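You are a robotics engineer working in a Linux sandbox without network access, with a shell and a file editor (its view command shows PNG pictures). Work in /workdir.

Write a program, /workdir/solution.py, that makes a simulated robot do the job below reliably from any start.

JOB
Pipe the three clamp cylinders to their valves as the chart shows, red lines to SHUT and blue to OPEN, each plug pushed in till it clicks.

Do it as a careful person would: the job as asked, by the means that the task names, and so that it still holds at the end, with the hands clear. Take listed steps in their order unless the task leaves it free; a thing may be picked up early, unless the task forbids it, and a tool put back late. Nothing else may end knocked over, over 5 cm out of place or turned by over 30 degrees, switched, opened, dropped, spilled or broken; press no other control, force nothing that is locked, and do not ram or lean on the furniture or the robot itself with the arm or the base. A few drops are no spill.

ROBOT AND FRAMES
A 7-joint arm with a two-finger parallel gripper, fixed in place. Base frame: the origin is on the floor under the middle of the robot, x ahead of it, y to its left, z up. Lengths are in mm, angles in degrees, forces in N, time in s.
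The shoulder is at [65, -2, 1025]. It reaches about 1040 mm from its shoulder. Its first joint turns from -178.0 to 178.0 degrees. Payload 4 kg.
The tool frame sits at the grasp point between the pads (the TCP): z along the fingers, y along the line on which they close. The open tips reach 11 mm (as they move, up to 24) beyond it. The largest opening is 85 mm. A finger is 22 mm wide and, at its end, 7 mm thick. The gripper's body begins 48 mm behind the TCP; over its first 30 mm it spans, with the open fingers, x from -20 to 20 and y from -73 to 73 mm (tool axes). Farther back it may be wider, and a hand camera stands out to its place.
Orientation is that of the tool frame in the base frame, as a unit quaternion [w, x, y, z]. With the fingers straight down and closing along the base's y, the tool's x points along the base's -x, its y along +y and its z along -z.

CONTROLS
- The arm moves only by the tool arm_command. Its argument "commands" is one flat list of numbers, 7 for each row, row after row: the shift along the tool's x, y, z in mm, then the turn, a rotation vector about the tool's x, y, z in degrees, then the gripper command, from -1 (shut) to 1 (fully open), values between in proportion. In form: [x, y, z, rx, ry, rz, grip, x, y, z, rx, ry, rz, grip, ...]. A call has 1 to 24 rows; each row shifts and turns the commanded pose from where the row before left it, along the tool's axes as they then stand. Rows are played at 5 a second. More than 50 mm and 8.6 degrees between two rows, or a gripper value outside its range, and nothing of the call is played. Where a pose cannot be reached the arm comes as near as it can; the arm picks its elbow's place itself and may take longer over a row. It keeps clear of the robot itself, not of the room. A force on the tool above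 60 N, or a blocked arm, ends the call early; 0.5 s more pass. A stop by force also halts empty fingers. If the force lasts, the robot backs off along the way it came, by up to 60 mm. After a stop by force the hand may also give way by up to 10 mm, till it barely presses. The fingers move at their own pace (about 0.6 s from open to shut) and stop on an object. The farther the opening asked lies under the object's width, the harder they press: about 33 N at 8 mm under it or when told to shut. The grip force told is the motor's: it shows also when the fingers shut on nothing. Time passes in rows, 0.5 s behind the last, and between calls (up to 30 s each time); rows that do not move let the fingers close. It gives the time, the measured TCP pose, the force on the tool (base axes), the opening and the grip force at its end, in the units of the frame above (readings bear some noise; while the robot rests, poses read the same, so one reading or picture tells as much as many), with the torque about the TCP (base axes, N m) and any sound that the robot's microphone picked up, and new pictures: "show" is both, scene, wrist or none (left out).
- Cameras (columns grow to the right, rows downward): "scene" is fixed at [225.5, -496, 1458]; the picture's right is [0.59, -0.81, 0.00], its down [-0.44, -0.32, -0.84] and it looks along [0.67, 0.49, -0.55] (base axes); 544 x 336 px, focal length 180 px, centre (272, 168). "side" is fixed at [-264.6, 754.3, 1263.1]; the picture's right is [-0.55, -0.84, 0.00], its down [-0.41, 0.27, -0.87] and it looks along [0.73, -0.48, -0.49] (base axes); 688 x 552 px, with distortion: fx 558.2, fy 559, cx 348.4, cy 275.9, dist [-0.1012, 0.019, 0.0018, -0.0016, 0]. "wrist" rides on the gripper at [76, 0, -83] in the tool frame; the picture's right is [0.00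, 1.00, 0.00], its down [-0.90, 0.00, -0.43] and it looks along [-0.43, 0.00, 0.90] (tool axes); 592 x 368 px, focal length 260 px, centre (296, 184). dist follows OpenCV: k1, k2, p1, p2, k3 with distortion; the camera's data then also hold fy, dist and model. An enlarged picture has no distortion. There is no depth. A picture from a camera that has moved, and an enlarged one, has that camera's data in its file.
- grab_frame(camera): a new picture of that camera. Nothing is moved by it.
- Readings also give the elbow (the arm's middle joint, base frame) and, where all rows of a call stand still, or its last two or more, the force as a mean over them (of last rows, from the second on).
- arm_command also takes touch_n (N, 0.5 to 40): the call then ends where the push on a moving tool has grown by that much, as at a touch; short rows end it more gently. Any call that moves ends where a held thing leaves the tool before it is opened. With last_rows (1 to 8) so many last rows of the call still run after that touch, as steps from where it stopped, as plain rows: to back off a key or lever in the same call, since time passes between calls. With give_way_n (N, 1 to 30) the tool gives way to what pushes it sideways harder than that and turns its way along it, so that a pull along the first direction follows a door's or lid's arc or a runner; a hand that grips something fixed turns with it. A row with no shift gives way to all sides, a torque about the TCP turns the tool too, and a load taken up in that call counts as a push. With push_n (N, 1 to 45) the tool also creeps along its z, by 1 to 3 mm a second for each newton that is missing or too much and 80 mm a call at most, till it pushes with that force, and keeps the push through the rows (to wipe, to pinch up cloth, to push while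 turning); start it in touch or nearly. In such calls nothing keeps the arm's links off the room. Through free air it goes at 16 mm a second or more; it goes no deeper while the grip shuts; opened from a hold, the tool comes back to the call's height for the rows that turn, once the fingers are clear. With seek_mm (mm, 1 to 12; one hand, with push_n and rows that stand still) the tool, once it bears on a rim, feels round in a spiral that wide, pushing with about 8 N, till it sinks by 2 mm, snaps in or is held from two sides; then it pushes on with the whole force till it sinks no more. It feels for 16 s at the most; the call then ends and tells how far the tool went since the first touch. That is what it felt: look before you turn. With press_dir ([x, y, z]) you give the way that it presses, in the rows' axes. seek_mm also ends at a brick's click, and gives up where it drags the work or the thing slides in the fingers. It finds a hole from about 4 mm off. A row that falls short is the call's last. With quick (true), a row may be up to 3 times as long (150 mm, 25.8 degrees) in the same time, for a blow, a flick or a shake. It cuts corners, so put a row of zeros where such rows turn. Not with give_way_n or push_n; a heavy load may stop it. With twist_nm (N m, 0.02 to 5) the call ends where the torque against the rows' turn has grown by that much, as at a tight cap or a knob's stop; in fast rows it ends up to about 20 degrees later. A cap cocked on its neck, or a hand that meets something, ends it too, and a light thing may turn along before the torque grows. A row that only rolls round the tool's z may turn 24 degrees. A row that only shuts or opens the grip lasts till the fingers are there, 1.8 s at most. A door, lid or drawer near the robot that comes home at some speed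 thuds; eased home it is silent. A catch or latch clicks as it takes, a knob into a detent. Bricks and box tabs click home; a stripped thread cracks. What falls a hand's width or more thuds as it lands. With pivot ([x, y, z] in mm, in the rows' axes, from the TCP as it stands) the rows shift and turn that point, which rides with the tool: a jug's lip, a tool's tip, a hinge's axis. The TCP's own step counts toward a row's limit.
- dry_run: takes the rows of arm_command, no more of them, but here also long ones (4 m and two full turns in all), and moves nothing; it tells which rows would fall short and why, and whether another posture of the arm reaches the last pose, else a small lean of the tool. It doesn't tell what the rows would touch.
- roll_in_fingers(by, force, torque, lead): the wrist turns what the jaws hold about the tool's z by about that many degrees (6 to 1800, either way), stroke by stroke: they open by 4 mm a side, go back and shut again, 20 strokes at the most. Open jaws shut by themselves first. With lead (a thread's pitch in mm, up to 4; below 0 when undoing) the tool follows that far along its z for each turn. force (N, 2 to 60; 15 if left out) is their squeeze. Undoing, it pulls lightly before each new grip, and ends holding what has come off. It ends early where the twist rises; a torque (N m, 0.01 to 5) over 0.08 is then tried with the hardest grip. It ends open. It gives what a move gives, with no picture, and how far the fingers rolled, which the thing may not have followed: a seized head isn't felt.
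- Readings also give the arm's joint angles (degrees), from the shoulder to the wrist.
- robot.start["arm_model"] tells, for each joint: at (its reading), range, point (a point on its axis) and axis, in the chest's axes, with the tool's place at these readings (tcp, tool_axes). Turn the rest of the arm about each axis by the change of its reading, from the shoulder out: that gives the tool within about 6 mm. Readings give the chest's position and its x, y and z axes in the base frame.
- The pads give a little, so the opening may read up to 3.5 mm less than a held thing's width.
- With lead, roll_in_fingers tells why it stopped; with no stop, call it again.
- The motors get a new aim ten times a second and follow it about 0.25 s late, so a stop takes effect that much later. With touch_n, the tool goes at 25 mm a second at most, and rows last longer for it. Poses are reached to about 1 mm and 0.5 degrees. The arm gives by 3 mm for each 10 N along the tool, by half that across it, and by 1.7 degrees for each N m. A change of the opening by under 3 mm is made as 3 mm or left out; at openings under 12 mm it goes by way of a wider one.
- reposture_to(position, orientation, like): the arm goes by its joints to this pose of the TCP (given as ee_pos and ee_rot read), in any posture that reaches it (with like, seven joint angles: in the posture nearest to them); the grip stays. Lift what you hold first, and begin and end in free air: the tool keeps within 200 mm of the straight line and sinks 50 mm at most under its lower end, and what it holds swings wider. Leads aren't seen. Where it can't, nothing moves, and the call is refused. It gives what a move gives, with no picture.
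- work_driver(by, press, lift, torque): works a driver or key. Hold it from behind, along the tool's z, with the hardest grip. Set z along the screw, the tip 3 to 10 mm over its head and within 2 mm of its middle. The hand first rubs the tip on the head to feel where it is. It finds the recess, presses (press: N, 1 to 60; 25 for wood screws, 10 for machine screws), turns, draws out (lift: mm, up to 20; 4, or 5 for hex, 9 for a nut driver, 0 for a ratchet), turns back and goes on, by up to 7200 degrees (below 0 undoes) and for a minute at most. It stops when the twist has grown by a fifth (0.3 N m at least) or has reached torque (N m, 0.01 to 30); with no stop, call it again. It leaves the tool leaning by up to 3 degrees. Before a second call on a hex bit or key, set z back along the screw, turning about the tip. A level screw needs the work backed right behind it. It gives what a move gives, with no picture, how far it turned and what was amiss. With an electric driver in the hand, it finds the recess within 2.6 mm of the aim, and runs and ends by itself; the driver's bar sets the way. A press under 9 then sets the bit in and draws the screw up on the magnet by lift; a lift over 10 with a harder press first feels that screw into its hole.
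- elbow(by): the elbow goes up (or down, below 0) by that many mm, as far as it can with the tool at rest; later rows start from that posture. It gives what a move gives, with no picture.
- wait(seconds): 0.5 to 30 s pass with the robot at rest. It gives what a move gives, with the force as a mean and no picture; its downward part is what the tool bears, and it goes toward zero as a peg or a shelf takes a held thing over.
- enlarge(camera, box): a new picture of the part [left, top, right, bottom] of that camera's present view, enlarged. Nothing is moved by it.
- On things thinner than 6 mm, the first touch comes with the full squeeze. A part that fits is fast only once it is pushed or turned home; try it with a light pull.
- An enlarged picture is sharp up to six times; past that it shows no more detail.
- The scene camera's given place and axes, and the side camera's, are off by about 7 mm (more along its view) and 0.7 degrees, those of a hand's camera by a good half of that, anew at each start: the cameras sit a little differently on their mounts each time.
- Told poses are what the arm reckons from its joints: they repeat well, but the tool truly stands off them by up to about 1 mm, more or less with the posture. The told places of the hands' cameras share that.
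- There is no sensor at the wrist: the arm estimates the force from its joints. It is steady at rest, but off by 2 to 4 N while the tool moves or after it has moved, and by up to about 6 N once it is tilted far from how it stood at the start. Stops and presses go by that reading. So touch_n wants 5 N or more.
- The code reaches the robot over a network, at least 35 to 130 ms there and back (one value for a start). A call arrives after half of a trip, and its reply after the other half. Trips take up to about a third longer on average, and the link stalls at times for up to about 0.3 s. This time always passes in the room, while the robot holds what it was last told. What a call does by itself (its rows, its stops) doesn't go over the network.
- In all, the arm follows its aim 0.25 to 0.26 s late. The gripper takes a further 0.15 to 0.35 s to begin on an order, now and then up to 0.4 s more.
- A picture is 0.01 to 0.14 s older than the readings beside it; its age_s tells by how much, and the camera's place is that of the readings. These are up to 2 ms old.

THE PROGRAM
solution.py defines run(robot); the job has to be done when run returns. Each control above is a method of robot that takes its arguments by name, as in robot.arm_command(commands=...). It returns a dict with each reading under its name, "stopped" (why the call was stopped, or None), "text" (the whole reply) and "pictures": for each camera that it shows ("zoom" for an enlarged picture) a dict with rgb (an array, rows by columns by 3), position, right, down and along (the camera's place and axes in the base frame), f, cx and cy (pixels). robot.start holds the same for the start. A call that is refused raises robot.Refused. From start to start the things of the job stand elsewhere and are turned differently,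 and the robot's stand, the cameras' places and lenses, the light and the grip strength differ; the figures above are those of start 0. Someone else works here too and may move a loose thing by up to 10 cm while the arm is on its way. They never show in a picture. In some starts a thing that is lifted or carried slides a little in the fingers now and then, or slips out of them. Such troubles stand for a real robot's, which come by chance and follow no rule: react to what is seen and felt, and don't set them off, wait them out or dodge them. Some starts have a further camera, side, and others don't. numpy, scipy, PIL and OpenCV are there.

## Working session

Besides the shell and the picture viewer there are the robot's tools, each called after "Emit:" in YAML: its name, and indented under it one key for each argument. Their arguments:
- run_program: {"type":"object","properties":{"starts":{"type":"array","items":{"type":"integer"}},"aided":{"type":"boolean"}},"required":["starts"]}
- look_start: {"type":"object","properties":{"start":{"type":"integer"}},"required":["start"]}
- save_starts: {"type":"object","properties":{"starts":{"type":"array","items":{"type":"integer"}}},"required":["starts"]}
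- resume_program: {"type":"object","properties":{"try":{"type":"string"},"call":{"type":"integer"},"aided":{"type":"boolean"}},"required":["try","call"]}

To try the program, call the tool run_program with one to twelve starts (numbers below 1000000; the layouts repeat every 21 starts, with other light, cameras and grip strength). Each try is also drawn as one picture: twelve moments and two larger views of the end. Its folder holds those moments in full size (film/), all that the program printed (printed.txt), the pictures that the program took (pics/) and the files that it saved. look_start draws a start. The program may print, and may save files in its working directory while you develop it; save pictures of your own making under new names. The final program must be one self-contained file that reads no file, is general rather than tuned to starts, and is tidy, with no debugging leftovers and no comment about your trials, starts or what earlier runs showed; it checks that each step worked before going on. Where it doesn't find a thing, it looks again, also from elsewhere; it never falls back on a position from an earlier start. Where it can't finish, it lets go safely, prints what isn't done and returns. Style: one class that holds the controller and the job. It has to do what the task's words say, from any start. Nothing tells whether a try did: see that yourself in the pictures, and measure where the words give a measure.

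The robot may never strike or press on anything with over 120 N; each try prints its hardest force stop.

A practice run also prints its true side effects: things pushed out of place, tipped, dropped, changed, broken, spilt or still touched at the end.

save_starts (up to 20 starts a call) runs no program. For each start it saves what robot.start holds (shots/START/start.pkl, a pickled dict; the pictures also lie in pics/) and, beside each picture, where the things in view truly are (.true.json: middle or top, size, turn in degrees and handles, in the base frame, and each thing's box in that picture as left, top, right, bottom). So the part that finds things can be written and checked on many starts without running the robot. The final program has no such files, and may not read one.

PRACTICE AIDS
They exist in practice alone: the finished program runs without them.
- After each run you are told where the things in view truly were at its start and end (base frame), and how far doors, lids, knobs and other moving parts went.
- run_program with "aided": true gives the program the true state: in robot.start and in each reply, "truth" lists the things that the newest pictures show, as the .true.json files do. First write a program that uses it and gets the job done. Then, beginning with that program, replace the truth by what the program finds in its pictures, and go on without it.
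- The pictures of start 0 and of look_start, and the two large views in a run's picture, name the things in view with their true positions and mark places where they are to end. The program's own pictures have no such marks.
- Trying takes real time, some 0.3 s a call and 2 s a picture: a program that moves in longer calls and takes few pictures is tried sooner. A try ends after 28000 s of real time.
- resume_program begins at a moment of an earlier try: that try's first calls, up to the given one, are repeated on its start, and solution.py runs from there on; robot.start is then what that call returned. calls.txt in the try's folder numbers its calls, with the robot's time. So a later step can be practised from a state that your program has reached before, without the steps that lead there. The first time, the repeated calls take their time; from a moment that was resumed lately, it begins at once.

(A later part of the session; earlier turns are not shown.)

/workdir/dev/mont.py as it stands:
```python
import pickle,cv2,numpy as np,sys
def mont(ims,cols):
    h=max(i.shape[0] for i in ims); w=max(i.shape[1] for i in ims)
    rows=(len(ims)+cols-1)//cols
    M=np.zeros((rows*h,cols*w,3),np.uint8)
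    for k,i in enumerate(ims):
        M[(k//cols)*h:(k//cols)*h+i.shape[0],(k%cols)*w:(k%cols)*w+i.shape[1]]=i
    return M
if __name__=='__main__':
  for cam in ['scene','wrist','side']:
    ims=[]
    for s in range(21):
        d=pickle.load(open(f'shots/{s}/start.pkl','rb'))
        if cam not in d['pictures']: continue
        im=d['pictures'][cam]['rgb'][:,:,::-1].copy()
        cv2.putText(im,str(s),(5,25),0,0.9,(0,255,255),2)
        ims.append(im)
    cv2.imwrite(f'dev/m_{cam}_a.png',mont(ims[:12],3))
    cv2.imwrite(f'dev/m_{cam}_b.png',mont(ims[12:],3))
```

View /workdir/dev/m_side_a.png

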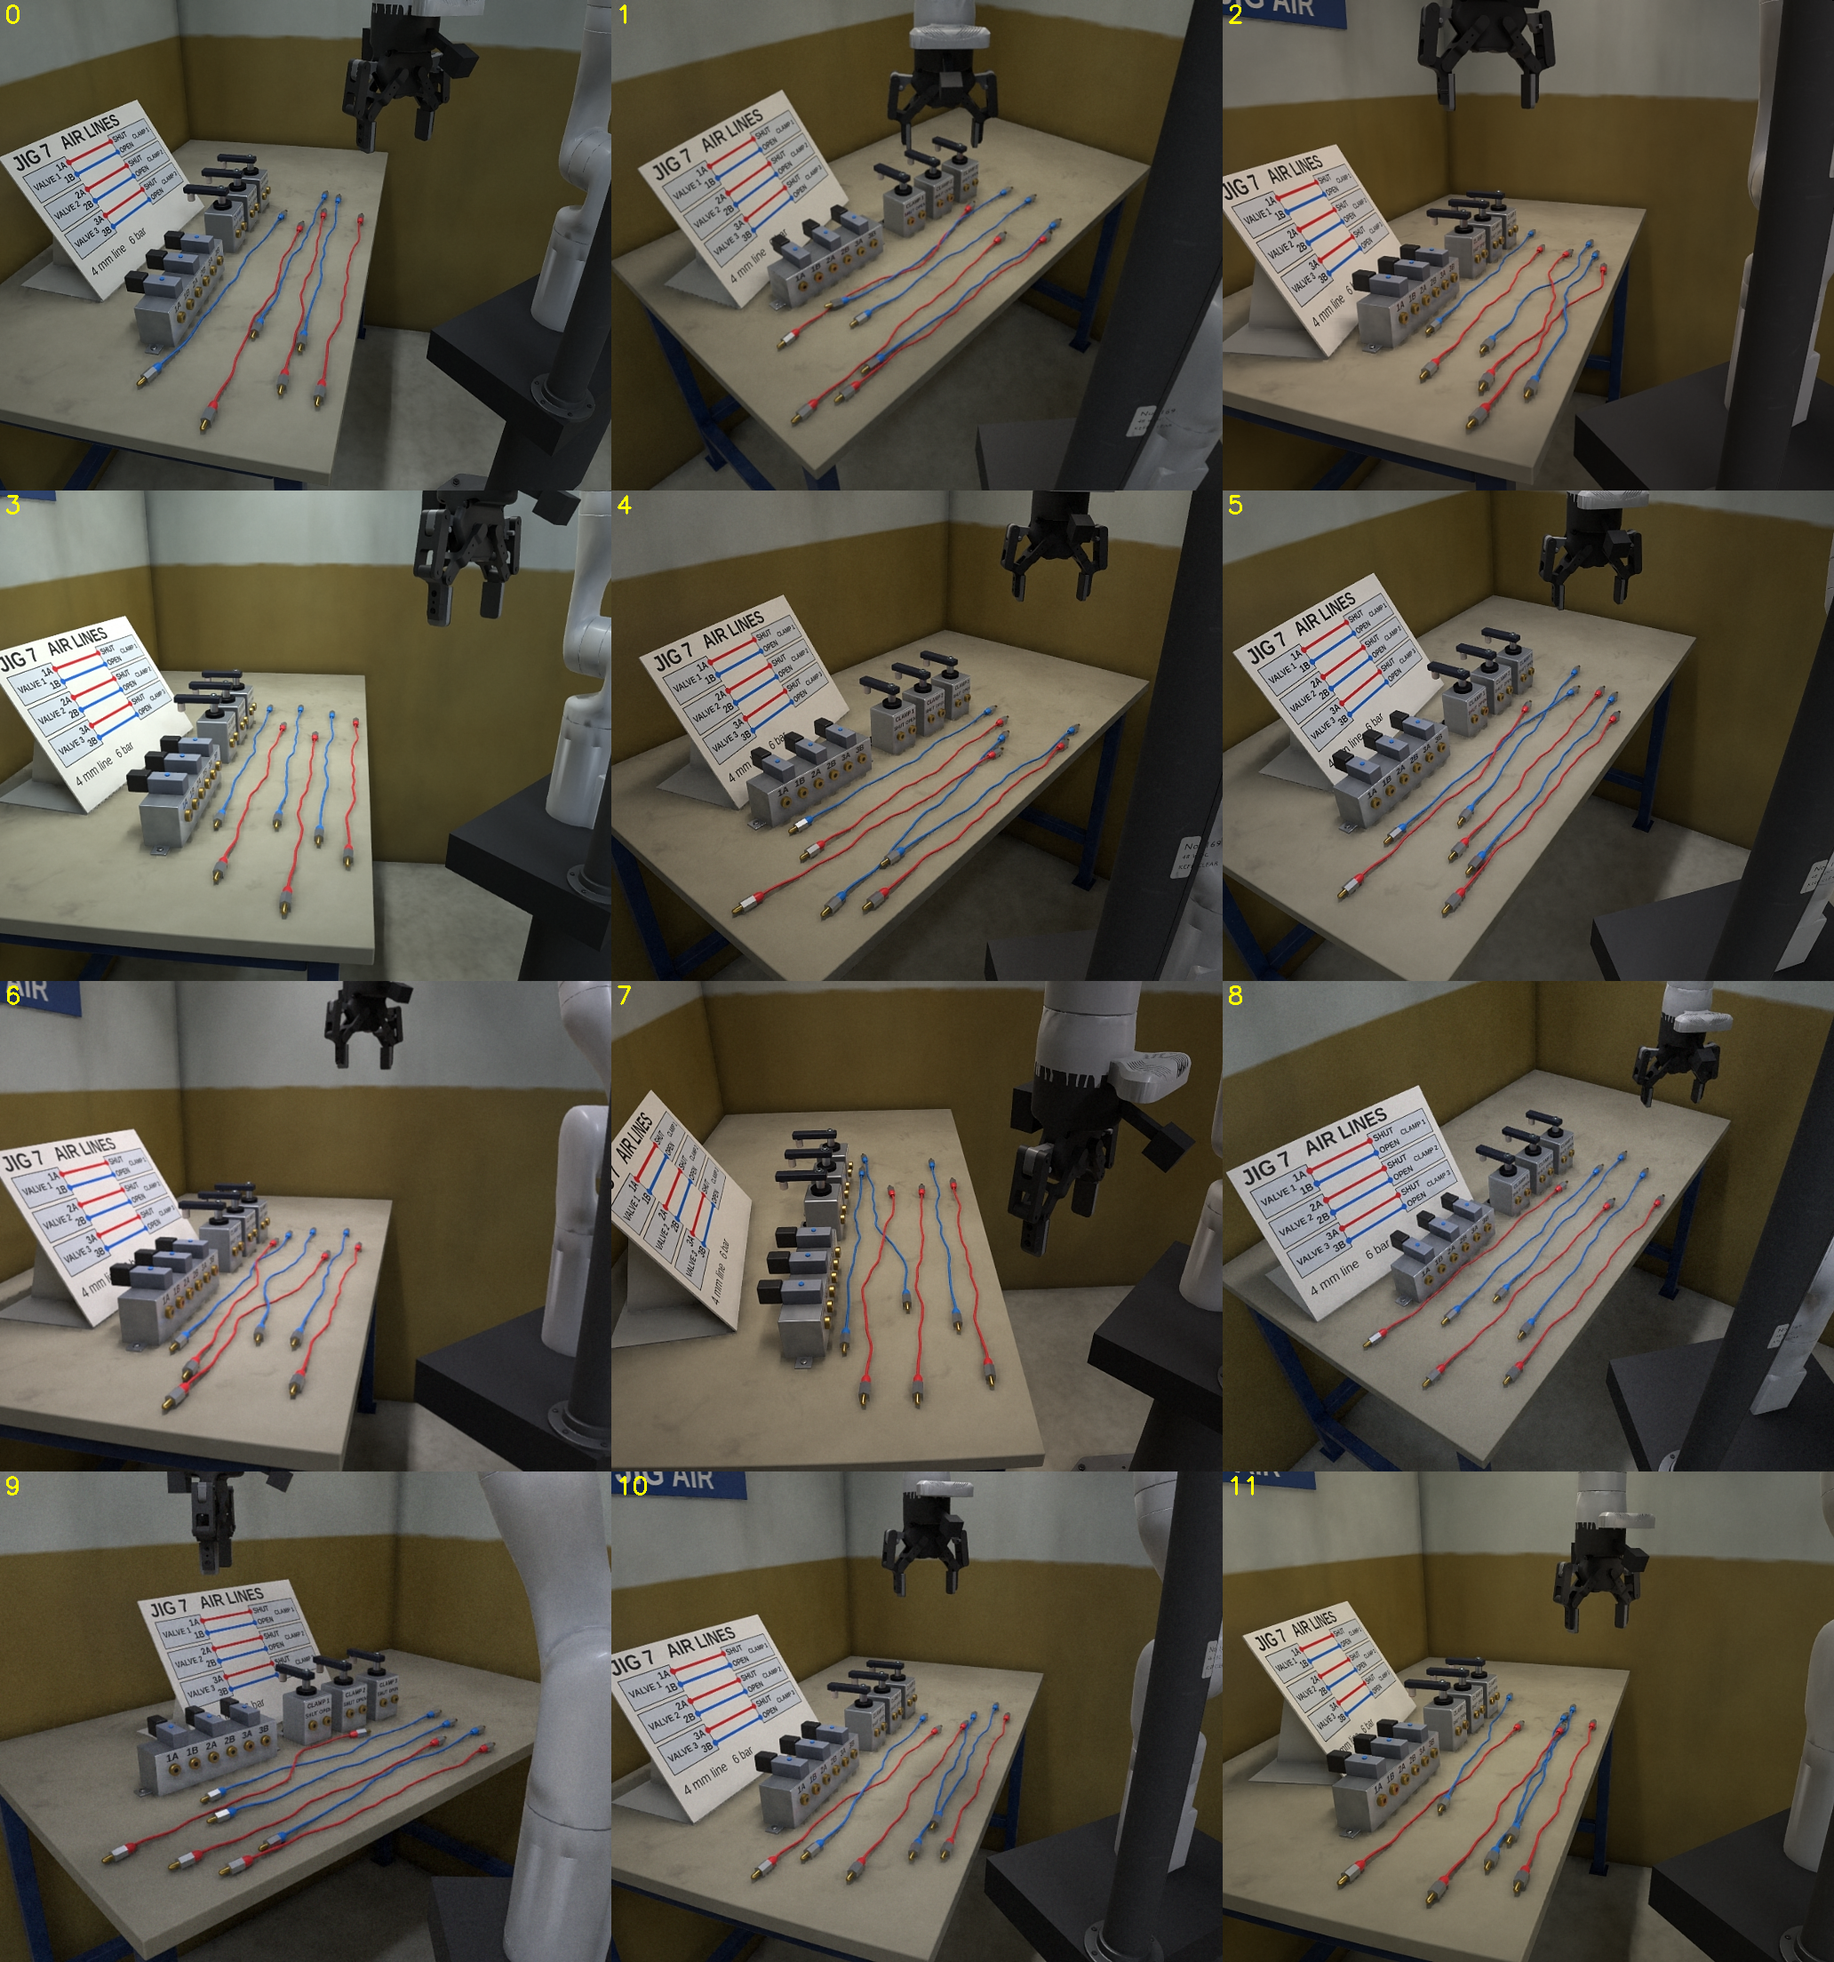

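View /workdir/dev/m_wrist_a.png

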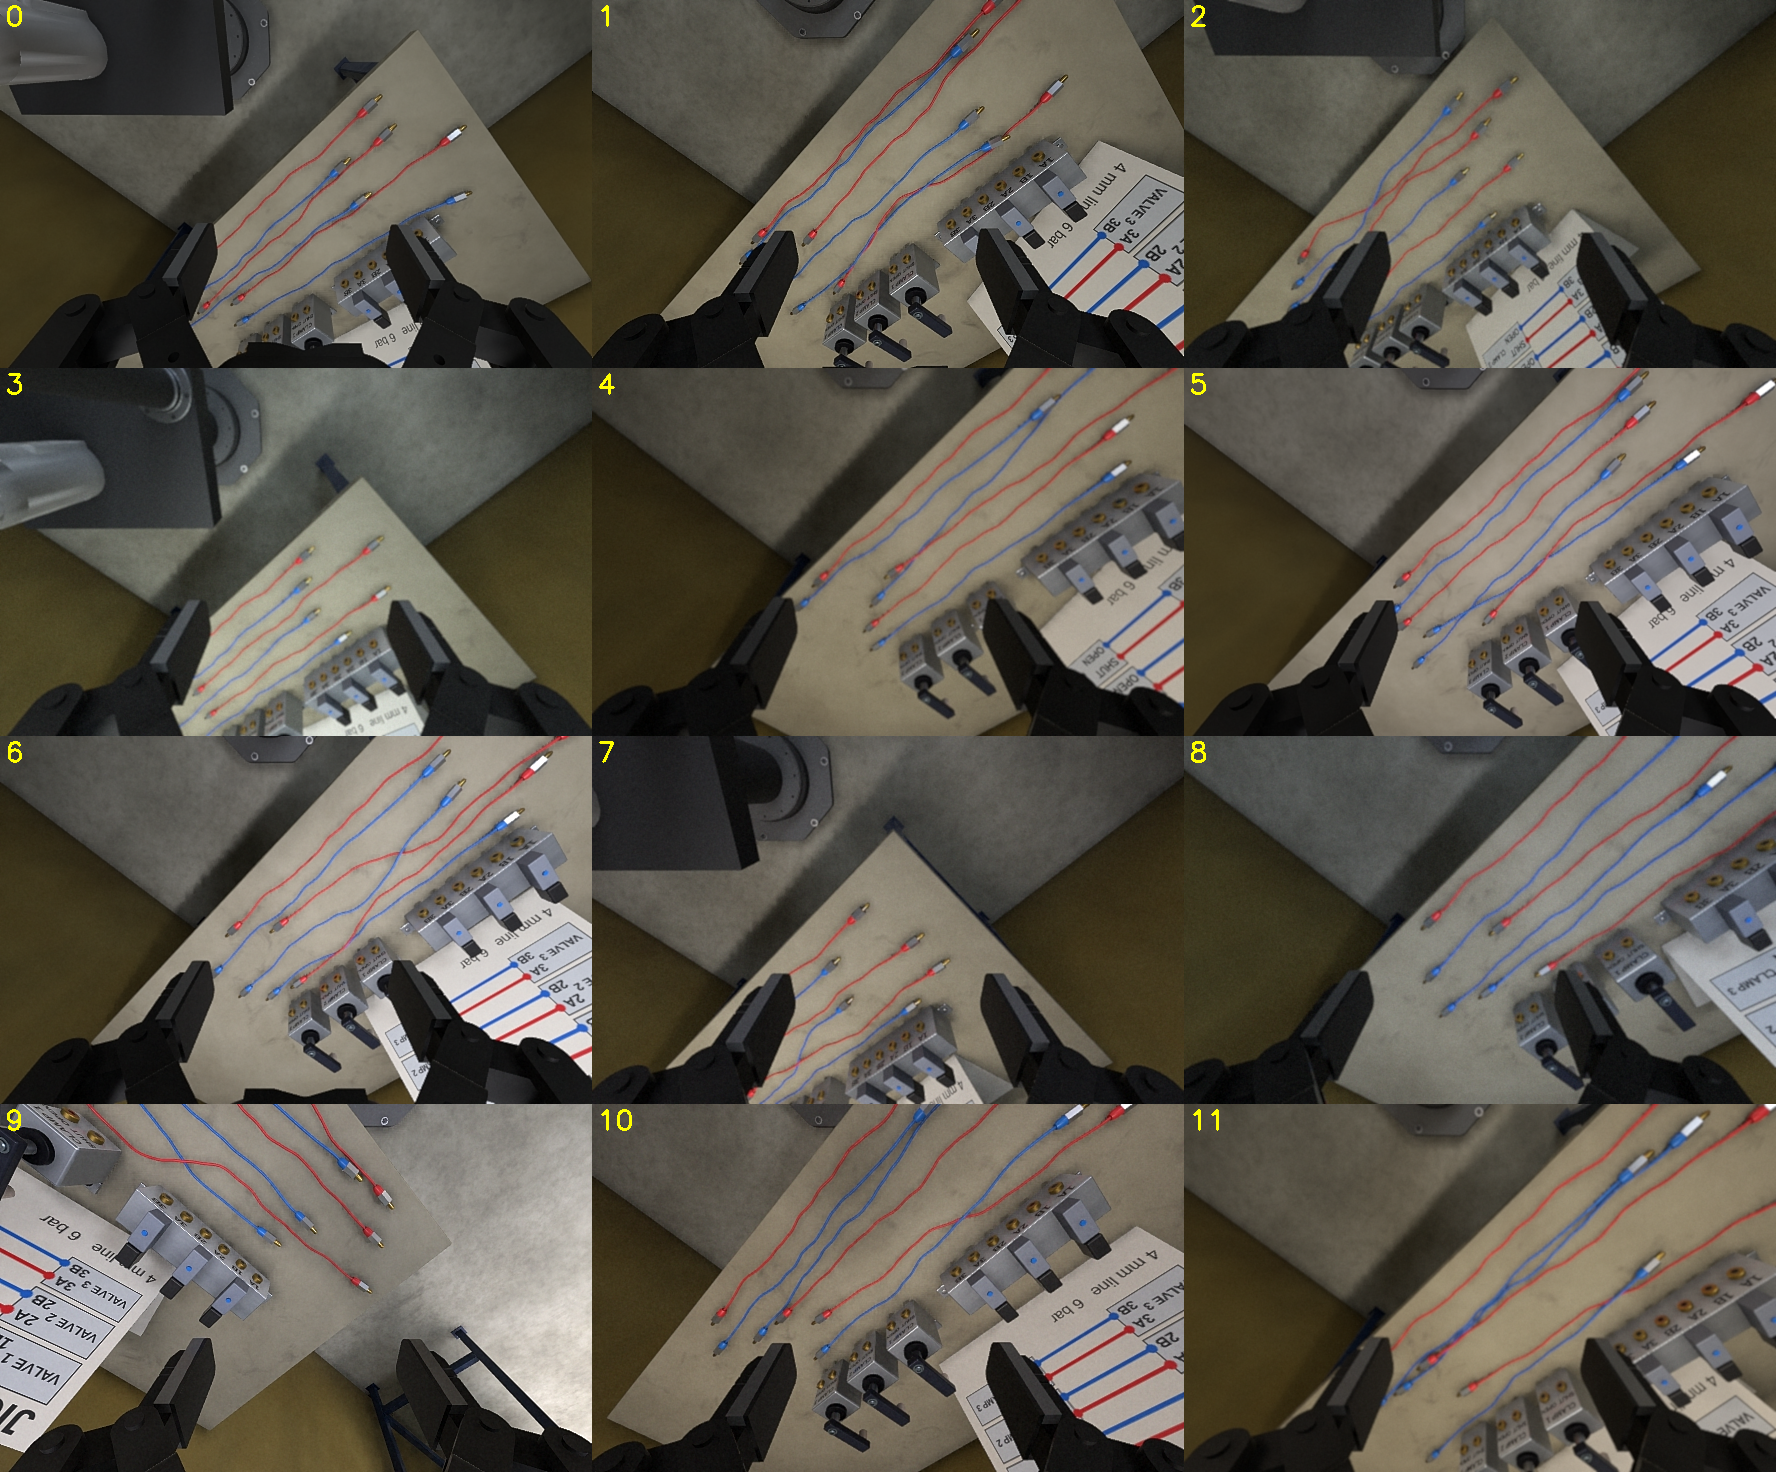

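View /workdir/dev/m_side_b.png

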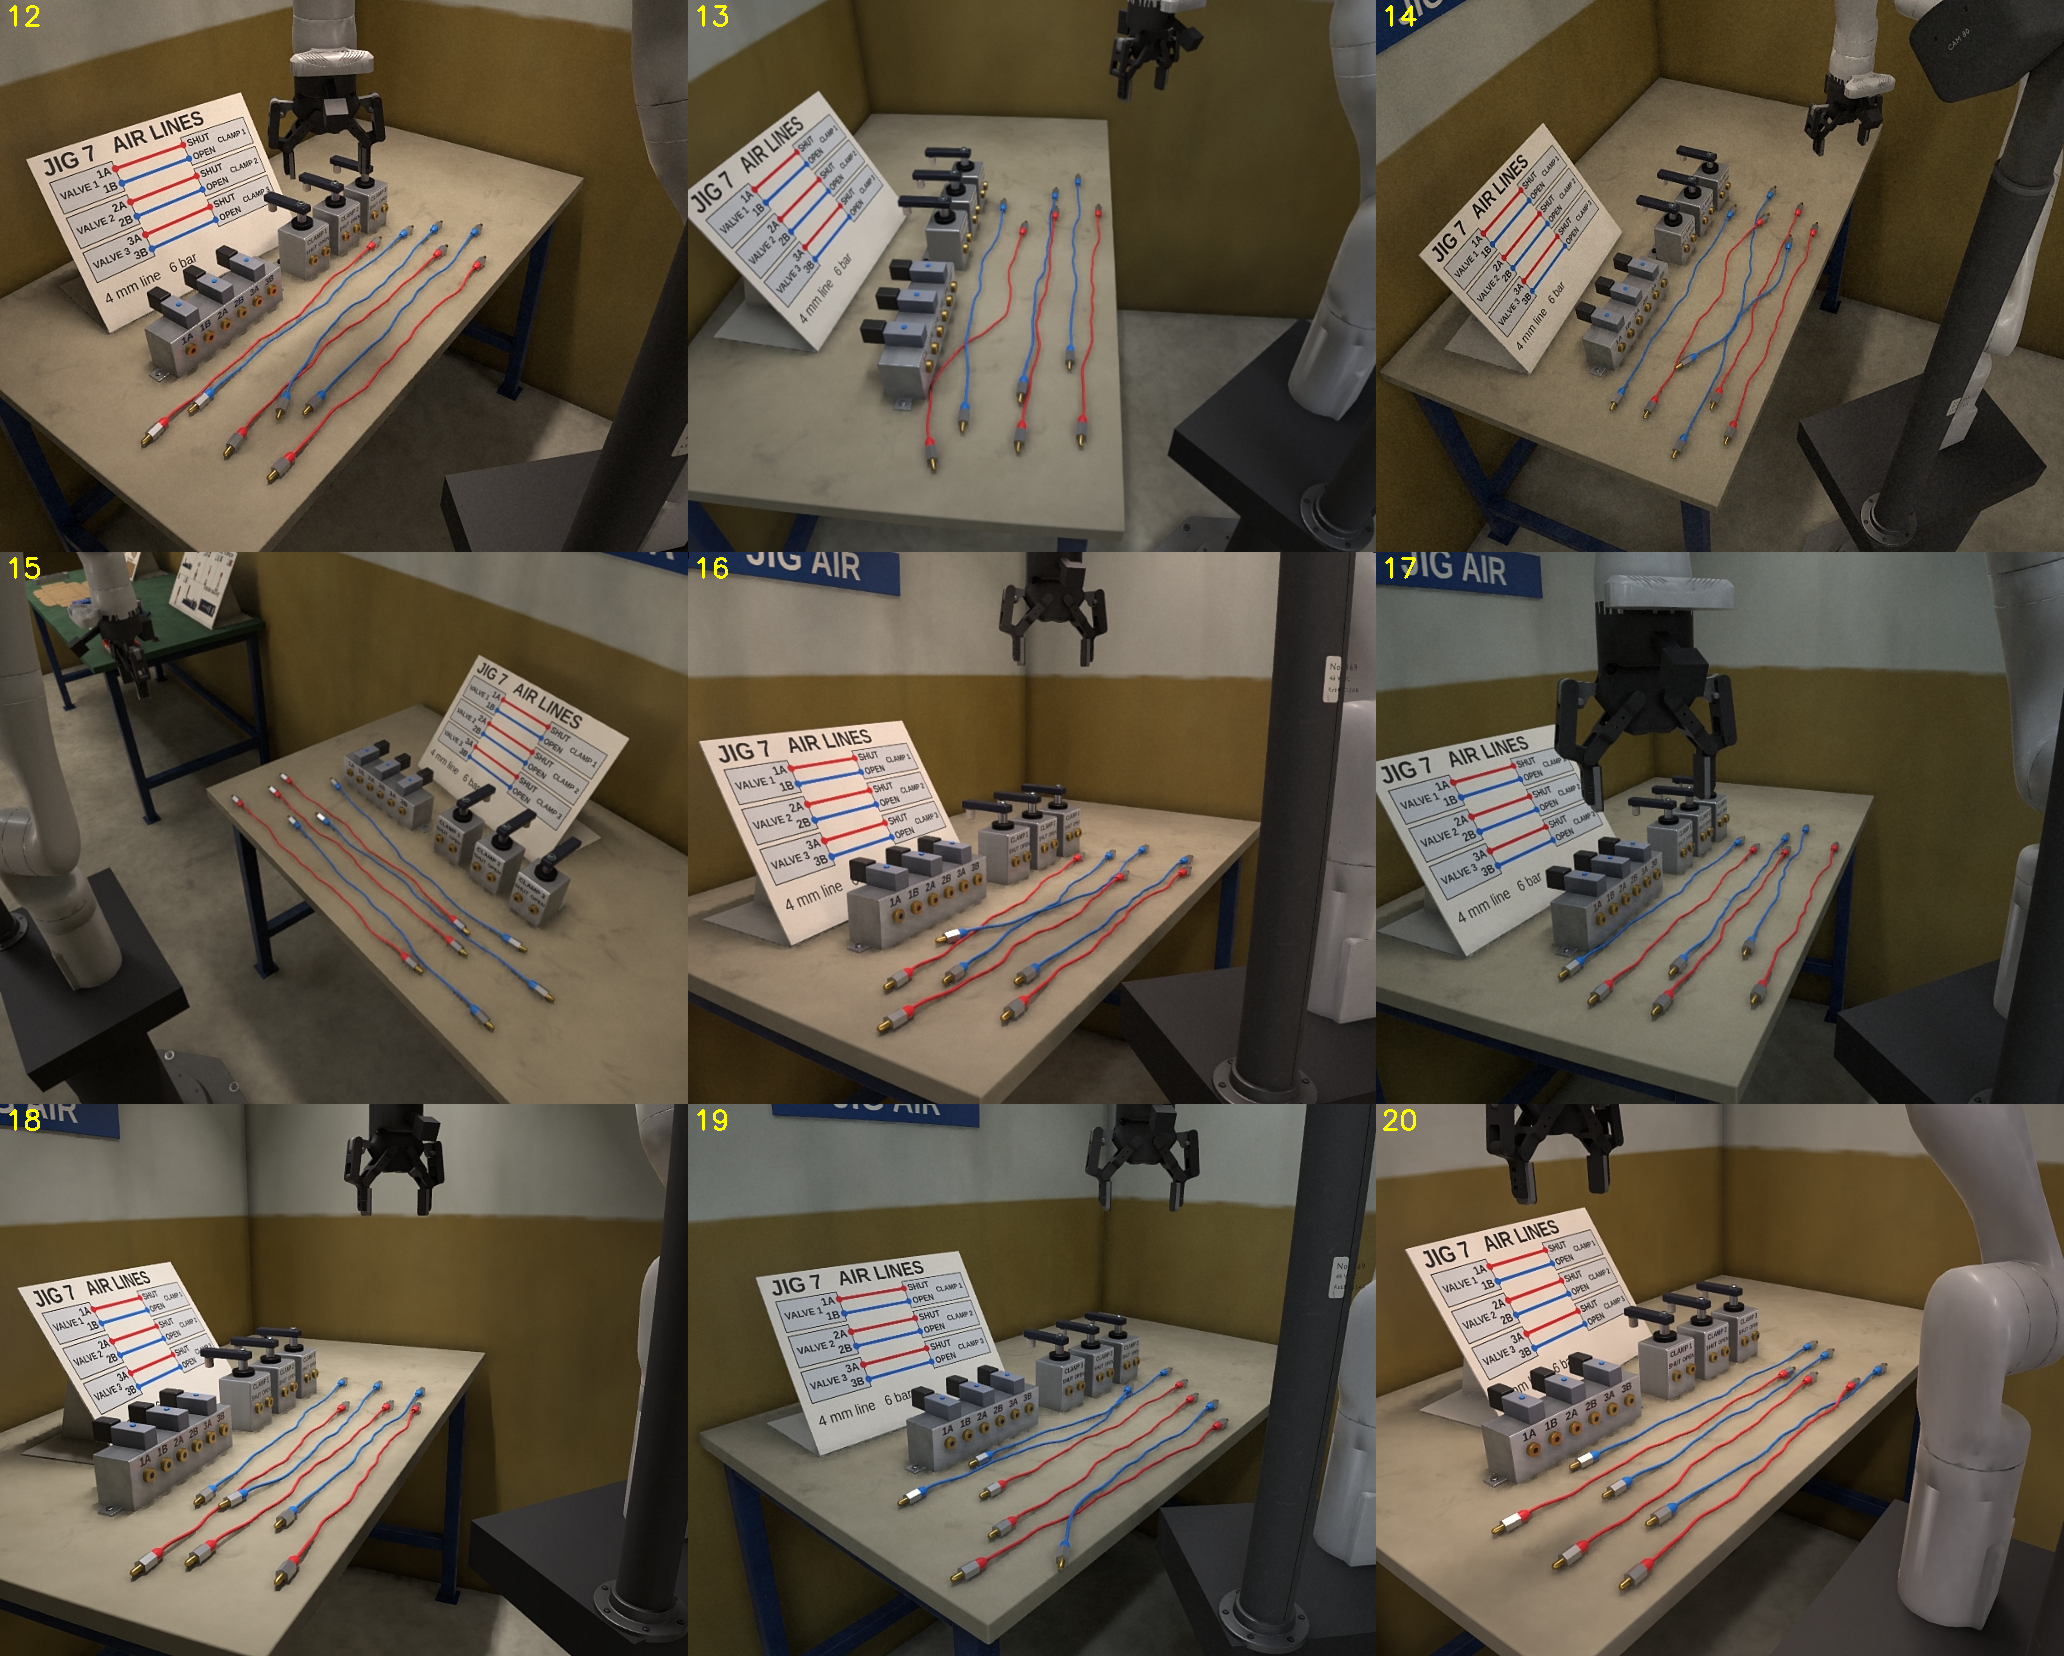

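```bash
cd /workdir; python3 -c "
import pickle,json,numpy as np
names=set()
for s in range(40):
    T={}
    for c in ['scene','wrist','side']:
        for t in json.load(open(f'shots/{s}/pics/000_{c}.true.json'))['things']:
            names.add(t['name']); T[(t['name'],tuple(t['centre']))]=t
    P=np.array([t['centre'] for t in T.values() if 'plug' in t['name']])
    L=[round(np.linalg.norm(np.array(t['corners']).max(0)-np.array(t['corners']).min(0))) for t in T.values() if 'line' in t['name']]
    print(s,len(P),P.mean(0).round(),P[:,2].min(),P[:,2].max(),L,[t['yaw'] for t in T.values() if 'plug' in t['name']][:3], np.hypot(P[:,0]-65,P[:,1]).min().round(),np.hypot(P[:,0]-65,P[:,1]).max().round())
print(names)
"
```

```text
0 10 [425. 286. 747.] 747.0 747.0 [527, 526, 526, 526, 526, 526] [45.0, 45.0, 49.0] 457.0 647.0
1 10 [492. 232. 747.] 747.0 747.0 [526, 525, 514, 526, 527, 523] [43.0, 43.0, 49.0] 429.0 725.0
2 10 [478.  89. 747.] 747.0 747.0 [520, 515, 526, 523, 517, 525] [38.0, 52.0, 48.0] 294.0 686.0
3 10 [475. 245. 747.] 747.0 747.0 [525, 525, 525, 526, 527, 526] [44.0, 44.0, 46.0] 414.0 715.0
4 10 [486. 215. 747.] 747.0 747.0 [526, 526, 526, 526, 526, 526] [44.0, 44.0, 40.0] 400.0 701.0
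5 10 [526. 210. 747.] 747.0 747.0 [526, 526, 524, 526, 526, 526] [43.0, 43.0, 45.0] 429.0 791.0
6 10 [473. 207. 747.] 747.0 747.0 [526, 516, 523, 526, 516, 523] [43.0, 43.0, 36.0] 394.0 687.0
7 10 [524. 219. 747.] 747.0 747.0 [525, 526, 522, 526, 522, 527] [45.0, 45.0, 42.0] 424.0 819.0
8 10 [447. 233. 747.] 747.0 747.0 [526, 527, 525, 527, 526, 525] [43.0, 43.0, 42.0] 388.0 697.0
9 10 [ 260. -386.  747.] 747.0 747.0 [527, 526, 507, 525, 526, 521] [-45.0, -45.0, -42.0] 355.0 665.0
10 10 [435. 141. 747.] 747.0 747.0 [526, 526, 522, 526, 526, 524] [46.0, 46.0, 44.0] 294.0 639.0
11 10 [478. 231. 747.] 747.0 747.0 [526, 526, 526, 526, 527, 526] [45.0, 45.0, 42.0] 413.0 672.0
12 10 [482. 255. 747.] 747.0 747.0 [526, 526, 526, 526, 523, 526] [45.0, 45.0, 56.0] 437.0 687.0
13 10 [505. 146. 747.] 747.0 747.0 [527, 526, 505, 526, 526, 523] [43.0, 43.0, 43.0] 363.0 708.0
14 10 [459. 186. 747.] 747.0 747.0 [526, 525, 520, 518, 510, 526] [47.0, 47.0, 48.0] 361.0 697.0
15 10 [ 555. -108.  747.] 747.0 747.0 [525, 526, 525, 527, 527, 524] [2.0, 2.0, 1.0] 475.0 743.0
16 10 [400. 198. 747.] 747.0 747.0 [526, 523, 526, 527, 517, 527] [46.0, 39.0, 43.0] 348.0 619.0
17 10 [499. 147. 747.] 747.0 747.0 [526, 526, 527, 525, 526, 526] [45.0, 45.0, 44.0] 331.0 718.0
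18 10 [430. 290. 747.] 747.0 747.0 [525, 527, 526, 526, 523, 526] [46.0, 46.0, 41.0] 464.0 661.0
19 10 [336. 251. 747.] 747.0 747.0 [526, 526, 526, 519, 515, 521] [41.0, 41.0, 47.0] 354.0 563.0
20 10 [ 408. -160.  747.] 747.0 747.0 [525, 526, 526, 526, 526, 526] [2.0, 2.0, 2.0] 305.0 644.0
21 10 [425. 286. 747.] 747.0 747.0 [527, 526, 526, 526, 526, 526] [45.0, 45.0, 49.0] 457.0 647.0
22 10 [492. 232. 747.] 747.0 747.0 [526, 525, 514, 526, 527, 523] [43.0, 43.0, 49.0] 429.0 725.0
23 10 [478.  89. 747.] 747.0 747.0 [520, 515, 526, 523, 517, 525] [38.0, 52.0, 48.0] 294.0 686.0
24 10 [475. 245. 747.] 747.0 747.0 [525, 525, 525, 526, 527, 526] [44.0, 44.0, 46.0] 414.0 715.0
25 10 [486. 215. 747.] 747.0 747.0 [526, 526, 526, 526, 526, 526] [44.0, 44.0, 40.0] 400.0 701.0
26 10 [526. 210. 747.] 747.0 747.0 [526, 526, 524, 526, 526, 526] [43.0, 43.0, 45.0] 429.0 791.0
27 10 [473. 207. 747.] 747.0 747.0 [526, 516, 523, 526, 516, 523] [43.0, 43.0, 36.0] 394.0 687.0
28 10 [524. 219. 747.] 747.0 747.0 [525, 526, 522, 526, 522, 527] [45.0, 45.0, 42.0] 424.0 819.0
29 10 [447. 233. 747.] 747.0 747.0 [526, 527, 525, 527, 526, 525] [43.0, 43.0, 42.0] 388.0 697.0
30 10 [ 260. -386.  747.] 747.0 747.0 [527, 526, 507, 525, 526, 521] [-45.0, -45.0, -42.0] 355.0 665.0
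31 10 [435. 141. 747.] 747.0 747.0 [526, 526, 522, 526, 526, 524] [46.0, 46.0, 44.0] 294.0 639.0
32 10 [478. 231. 747.] 747.0 747.0 [526, 526, 526, 526, 527, 526] [45.0, 45.0, 42.0] 413.0 672.0
33 10 [482. 255. 747.] 747.0 747.0 [526, 526, 526, 526, 523, 526] [45.0, 45.0, 56.0] 437.0 687.0
34 10 [505. 146. 747.] 747.0 747.0 [527, 526, 505, 526, 526, 523] [43.0, 43.0, 43.0] 363.0 708.0
35 10 [459. 186. 747.] 747.0 747.0 [526, 525, 520, 518, 510, 526] [47.0, 47.0, 48.0] 361.0 697.0
36 10 [ 555. -107.  747.] 747.0 747.0 [526, 526, 525, 526, 526, 524] [2.0, 2.0, 1.0] 475.0 742.0
37 10 [400. 198. 747.] 747.0 747.0 [526, 523, 526, 527, 517, 527] [46.0, 39.0, 43.0] 348.0 619.0
38 10 [499. 147. 747.] 747.0 747.0 [526, 526, 527, 525, 526, 526] [45.0, 45.0, 44.0] 331.0 718.0
39 10 [430. 290. 747.] 747.0 747.0 [525, 527, 526, 526, 523, 526] [46.0, 46.0, 41.0] 464.0 661.0
{'blue air plug', 'blue air line', 'red air line', 'red air plug'}
```

```bash
cd /workdir; cat > dev/base.py <<'E'
import numpy as np, pickle, cv2
from scipy.spatial.transform import Rotation as Rot
def unit(v):
    v=np.asarray(v,float); return v/np.linalg.norm(v)
def tool_rot(yaw,tilt):
    """heading yaw (deg): camera is behind; tilt>0 leans fingers forward"""
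    a=np.radians(yaw); t=np.radians(tilt)
    h=np.array([np.cos(a),np.sin(a),0]); up=np.array([0,0,1.])
    z=-up*np.cos(t)+h*np.sin(t); y=np.cross(up,h); x=np.cross(y,z)
    return np.column_stack([x,y,z])
class B:
    def __init__(s,robot):
        s.r=robot; s.last=robot.start; s.g=1.0; s.n=0
    @property
    def pos(s): return np.array(s.last['ee_pos'],float)
    @property
    def rot(s):
        w,x,y,z=s.last['ee_rot']; return Rot.from_quat([x,y,z,w]).as_matrix()
    def rows(s,p,R,g,step=30,turn=7):
        p0,R0=s.pos,s.rot
        rv=Rot.from_matrix(R0.T@R).as_rotvec()
        n=max(1,int(np.ceil(max(np.linalg.norm(p-p0)/step,np.degrees(np.linalg.norm(rv))/turn))))
        out=[];Rc=R0
        for i in range(n):
            out.append(list(Rc.T@(p-p0)/n)+list(np.degrees(rv)/n)+[g])
            Rc=Rc@Rot.from_rotvec(rv/n).as_matrix()
        return out
    def move(s,p,R=None,g=None,step=30,turn=7,**kw):
        if g is not None: s.g=g
        if R is None: R=s.rot
        rows=s.rows(np.array(p,float),R,s.g,step,turn)
        for i in range(0,len(rows),24):
            s.last=s.r.arm_command(commands=[float(v) for r in rows[i:i+24] for v in r],**kw)
            if s.last['stopped']: break
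        print('move',np.round(p,1),'->',s.last['ee_pos'],round(np.degrees(Rot.from_matrix(R.T@s.rot).magnitude()),2),'F',s.last['wrist_force'],'w',s.last['grip_width'],s.last['stopped'],'t',s.last['clock'],s.last['joint angles'])
        return s.last
    def grab(s,name,cam='wrist',box=None):
        r=s.r.grab_frame(camera=cam) if box is None else s.r.enlarge(camera=cam,box=box)
        p=list(r['pictures'].values())[0]
        pickle.dump(dict(pic=p,pos=s.pos,rot=s.rot,truth=r.get('truth')),open(name+'.pkl','wb'))
        return p
E
cat dev/base.py > solution.py; cat >> solution.py <<'E'
def run(robot):
    b=B(robot)
    u=unit([1,1,0]); v=unit([-1,1,0]); c=np.array([425,286,740.]); Z=np.array([0,0,1.])
    def cam_to(cp,yaw,tilt,**k):
        R=tool_rot(yaw,tilt); b.move(cp-R@np.array([76,0,-83.]),R,**k)
    cam_to(c+Z*450+u*40,45,-15); print(b.last['text'])
    b.grab('a0')
    p=b.grab('a1',box=[148,60,444,244]); print({k:(v if k!='rgb' else v.shape) for k,v in p.items()})
    r=robot.grab_frame(camera='wrist'); print(r['text'], list(r))
    cam_to(c+Z*220-u*40+v*130,45,25); b.grab('b0'); b.grab('b1',box=[148,60,444,244])
    cam_to(c+Z*220-u*40-v*150,45,25); b.grab('c0'); b.grab('c1',box=[148,60,444,244])
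    cam_to(np.array([146,456,740.])+Z*200,135,-25); b.grab('d0'); b.grab('d1',box=[246,153,346,215])
E
```

```text
(no output)
```

Emit:
run_program:
  starts: [0]
  aided: true

```text
start 0: the program ran to its end; ended at 13 s after 13 calls; force stops 0; side effects: none; picture: runs/003_start0/film.png
truly, at the start (base frame, mm): red air line middle [348.0, 256.0, 743.0]; red air plug middle [146.0, 456.0, 747.0], turned 45.0 degrees; red air plug middle [550.0, 55.0, 747.0], turned 45.0 degrees; red air line middle [407.0, 300.0, 743.0]; red air plug middle [193.0, 488.0, 747.0], turned 49.0 degrees; red air plug middle [621.0, 112.0, 747.0], turned 49.0 degrees; red air line middle [394.0, 401.0, 743.0]; red air plug middle [194.0, 604.0, 747.0], turned 44.0 degrees; red air plug middle [593.0, 197.0, 747.0], turned 44.0 degrees; blue air line middle [462.0, 223.0, 743.0]; blue air plug middle [253.0, 416.0, 747.0], turned 47.0 degrees; blue air plug middle [672.0, 30.0, 747.0], turned 47.0 degrees; blue air line middle [516.0, 253.0, 743.0]; blue air plug middle [321.0, 461.0, 747.0], turned 43.0 degrees; blue air plug middle [710.0, 45.0, 747.0], turned 43.0 degrees; blue air line middle [487.0, 421.0, 743.0]
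truly, at the end (base frame, mm): red air line middle [348.0, 256.0, 743.0]; red air plug middle [146.0, 456.0, 747.0], turned 45.0 degrees; red air plug middle [550.0, 55.0, 747.0], turned 45.0 degrees; red air line middle [407.0, 300.0, 743.0]; red air plug middle [193.0, 488.0, 747.0], turned 49.0 degrees; red air plug middle [621.0, 112.0, 747.0], turned 49.0 degrees; red air line middle [394.0, 401.0, 743.0]; red air plug middle [194.0, 604.0, 747.0], turned 44.0 degrees; red air plug middle [593.0, 197.0, 747.0], turned 44.0 degrees; blue air line middle [462.0, 223.0, 743.0]; blue air plug middle [253.0, 416.0, 747.0], turned 47.0 degrees; blue air plug middle [672.0, 30.0, 747.0], turned 47.0 degrees; blue air line middle [516.0, 253.0, 743.0]; blue air plug middle [321.0, 461.0, 747.0], turned 43.0 degrees; blue air plug middle [710.0, 45.0, 747.0], turned 43.0 degrees; blue air line middle [487.0, 421.0, 743.0]
move [ 490.   351.  1090.2] -> [464.3, 349.6, 1089.7] 3.94 F [1.1, -0.6, 0.6] w 85.3 None t 3.1 [36.2, 46.9, -18.9, 30.5, 13.4, 117.4, 175.0]
clock: 3.1
ee_pos: [464.3, 349.6, 1089.7]
ee_rot: [-0.109, -0.35, 0.929, -0.046]
wrist_force: [1.1, -0.6, 0.6]
moment: [-0.19, 0.08, -0.19]
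grip_width: 85.3
gripper_force: 0.0
joint angles: [36.2, 46.9, -18.9, 30.5, 13.4, 117.4, 175.0]
elbow: [309.9, 175.9, 1314.1]
out of reach, approached as far as the arm can: row 12 (row 12: joint 6, 7 at its end (1 is at the shoulder); short by 26.0 mm and 4.0 degrees)
joints allow a turn about the tool's z of: [360.0, 0.0]
chest position: [0.0, 0.1, 1024.6]
chest axes: [[1.0, -0.0001, 0.0], [0.0001, 1.0, 0.0], [0.0, 0.0, 1.0]]
{'position': array([ 423.4,  314.7, 1189.3]), 'right': array([-0.6597,  0.7514, -0.0094]), 'down': array([0.7341, 0.6471, 0.2055]), 'along': array([ 0.1605,  0.1286, -0.9786]), 'f': 520.5, 'cx': 296.0, 'cy': 248.0, 'age_s': 0.048, 'rgb': (368, 592, 3)}
taken ['stopped', 'text', 'taken', 'truth', 'pictures']
move [378.3 423.1 916.9] -> [377.2, 422.4, 917.4] 0.31 F [1.6, 0.4, -1.0] w 85.3 None t 5.7 [24.3, 30.9, -44.5, 107.8, 52.7, 34.6, 124.4]
move [576.3 225.2 916.9] -> [577.1, 226.4, 917.2] 0.34 F [-0.7, 2.5, 1.3] w 85.3 None t 8.5 [-19.5, 43.6, -60.9, 99.1, 48.6, 38.8, 166.1]
move [122.1 479.9 832.7] -> [126.4, 477.5, 832.2] 1.54 F [1.2, 0.9, 0.4] w 85.3 None t 13.1 [61.4, 81.9, -91.1, 75.9, 80.8, 117.6, 175.4]
```

```bash
cd /workdir; ls -R runs/003_start0 | head -60; cat runs/003_start0/calls.txt | cut -c1-200
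```

```text
runs/003_start0:
a0.pkl
a1.pkl
b0.pkl
b1.pkl
c0.pkl
c1.pkl
calls.txt
d0.pkl
d1.pkl
film
film.png
pics
printed.txt
solution.py

runs/003_start0/film:
00_0s.png
01_0s.png
02_6s.png
03_6s.png
04_6s.png
05_6s.png
06_13s.png
07_13s.png
08_13s.png
09_13s.png
10_13s.png
11_13s.png

runs/003_start0/pics:
000_scene.json
000_scene.png
000_side.json
000_side.png
000_wrist.json
000_wrist.png
002_wrist.json
002_wrist.png
003_zoom.json
003_zoom.png
004_wrist.json
004_wrist.png
007_wrist.json
007_wrist.png
008_zoom.json
008_zoom.png
010_wrist.json
010_wrist.png
011_zoom.json
011_zoom.png
014_wrist.json
014_wrist.png
015_zoom.json
015_zoom.png
1 3.1 s arm_command
2 3.2 s grab_frame
3 3.3 s enlarge
4 3.5 s grab_frame
5 5.7 s arm_command
6 5.8 s grab_frame
7 5.8 s enlarge
8 8.5 s arm_command
9 8.6 s grab_frame
10 8.7 s enlarge
11 13.1 s arm_command
12 13.2 s grab_frame
13 13.3 s enlarge
```

```bash
cd /workdir; cat > dev/show.py <<'E'
import sys,cv2,pickle,numpy as np
sys.path.insert(0,'/workdir/dev')
from mont import mont
out=sys.argv[1]; cols=int(sys.argv[2]); ims=[]
for f in sys.argv[3:]:
    im=pickle.load(open(f,'rb'))['pic']['rgb'][:,:,::-1].copy() if f.endswith('pkl') else cv2.imread(f)
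    cv2.putText(im,f.split('/')[-1][:-4],(4,14),0,0.5,(0,255,255),1); ims.append(im)
cv2.imwrite(out,mont(ims,cols))
E
cd runs/003_start0; python3 ../../dev/show.py ../../dev/v.png 2 a0.pkl a1.pkl b0.pkl b1.pkl c0.pkl c1.pkl d0.pkl d1.pkl
```

```text
(no output)
```

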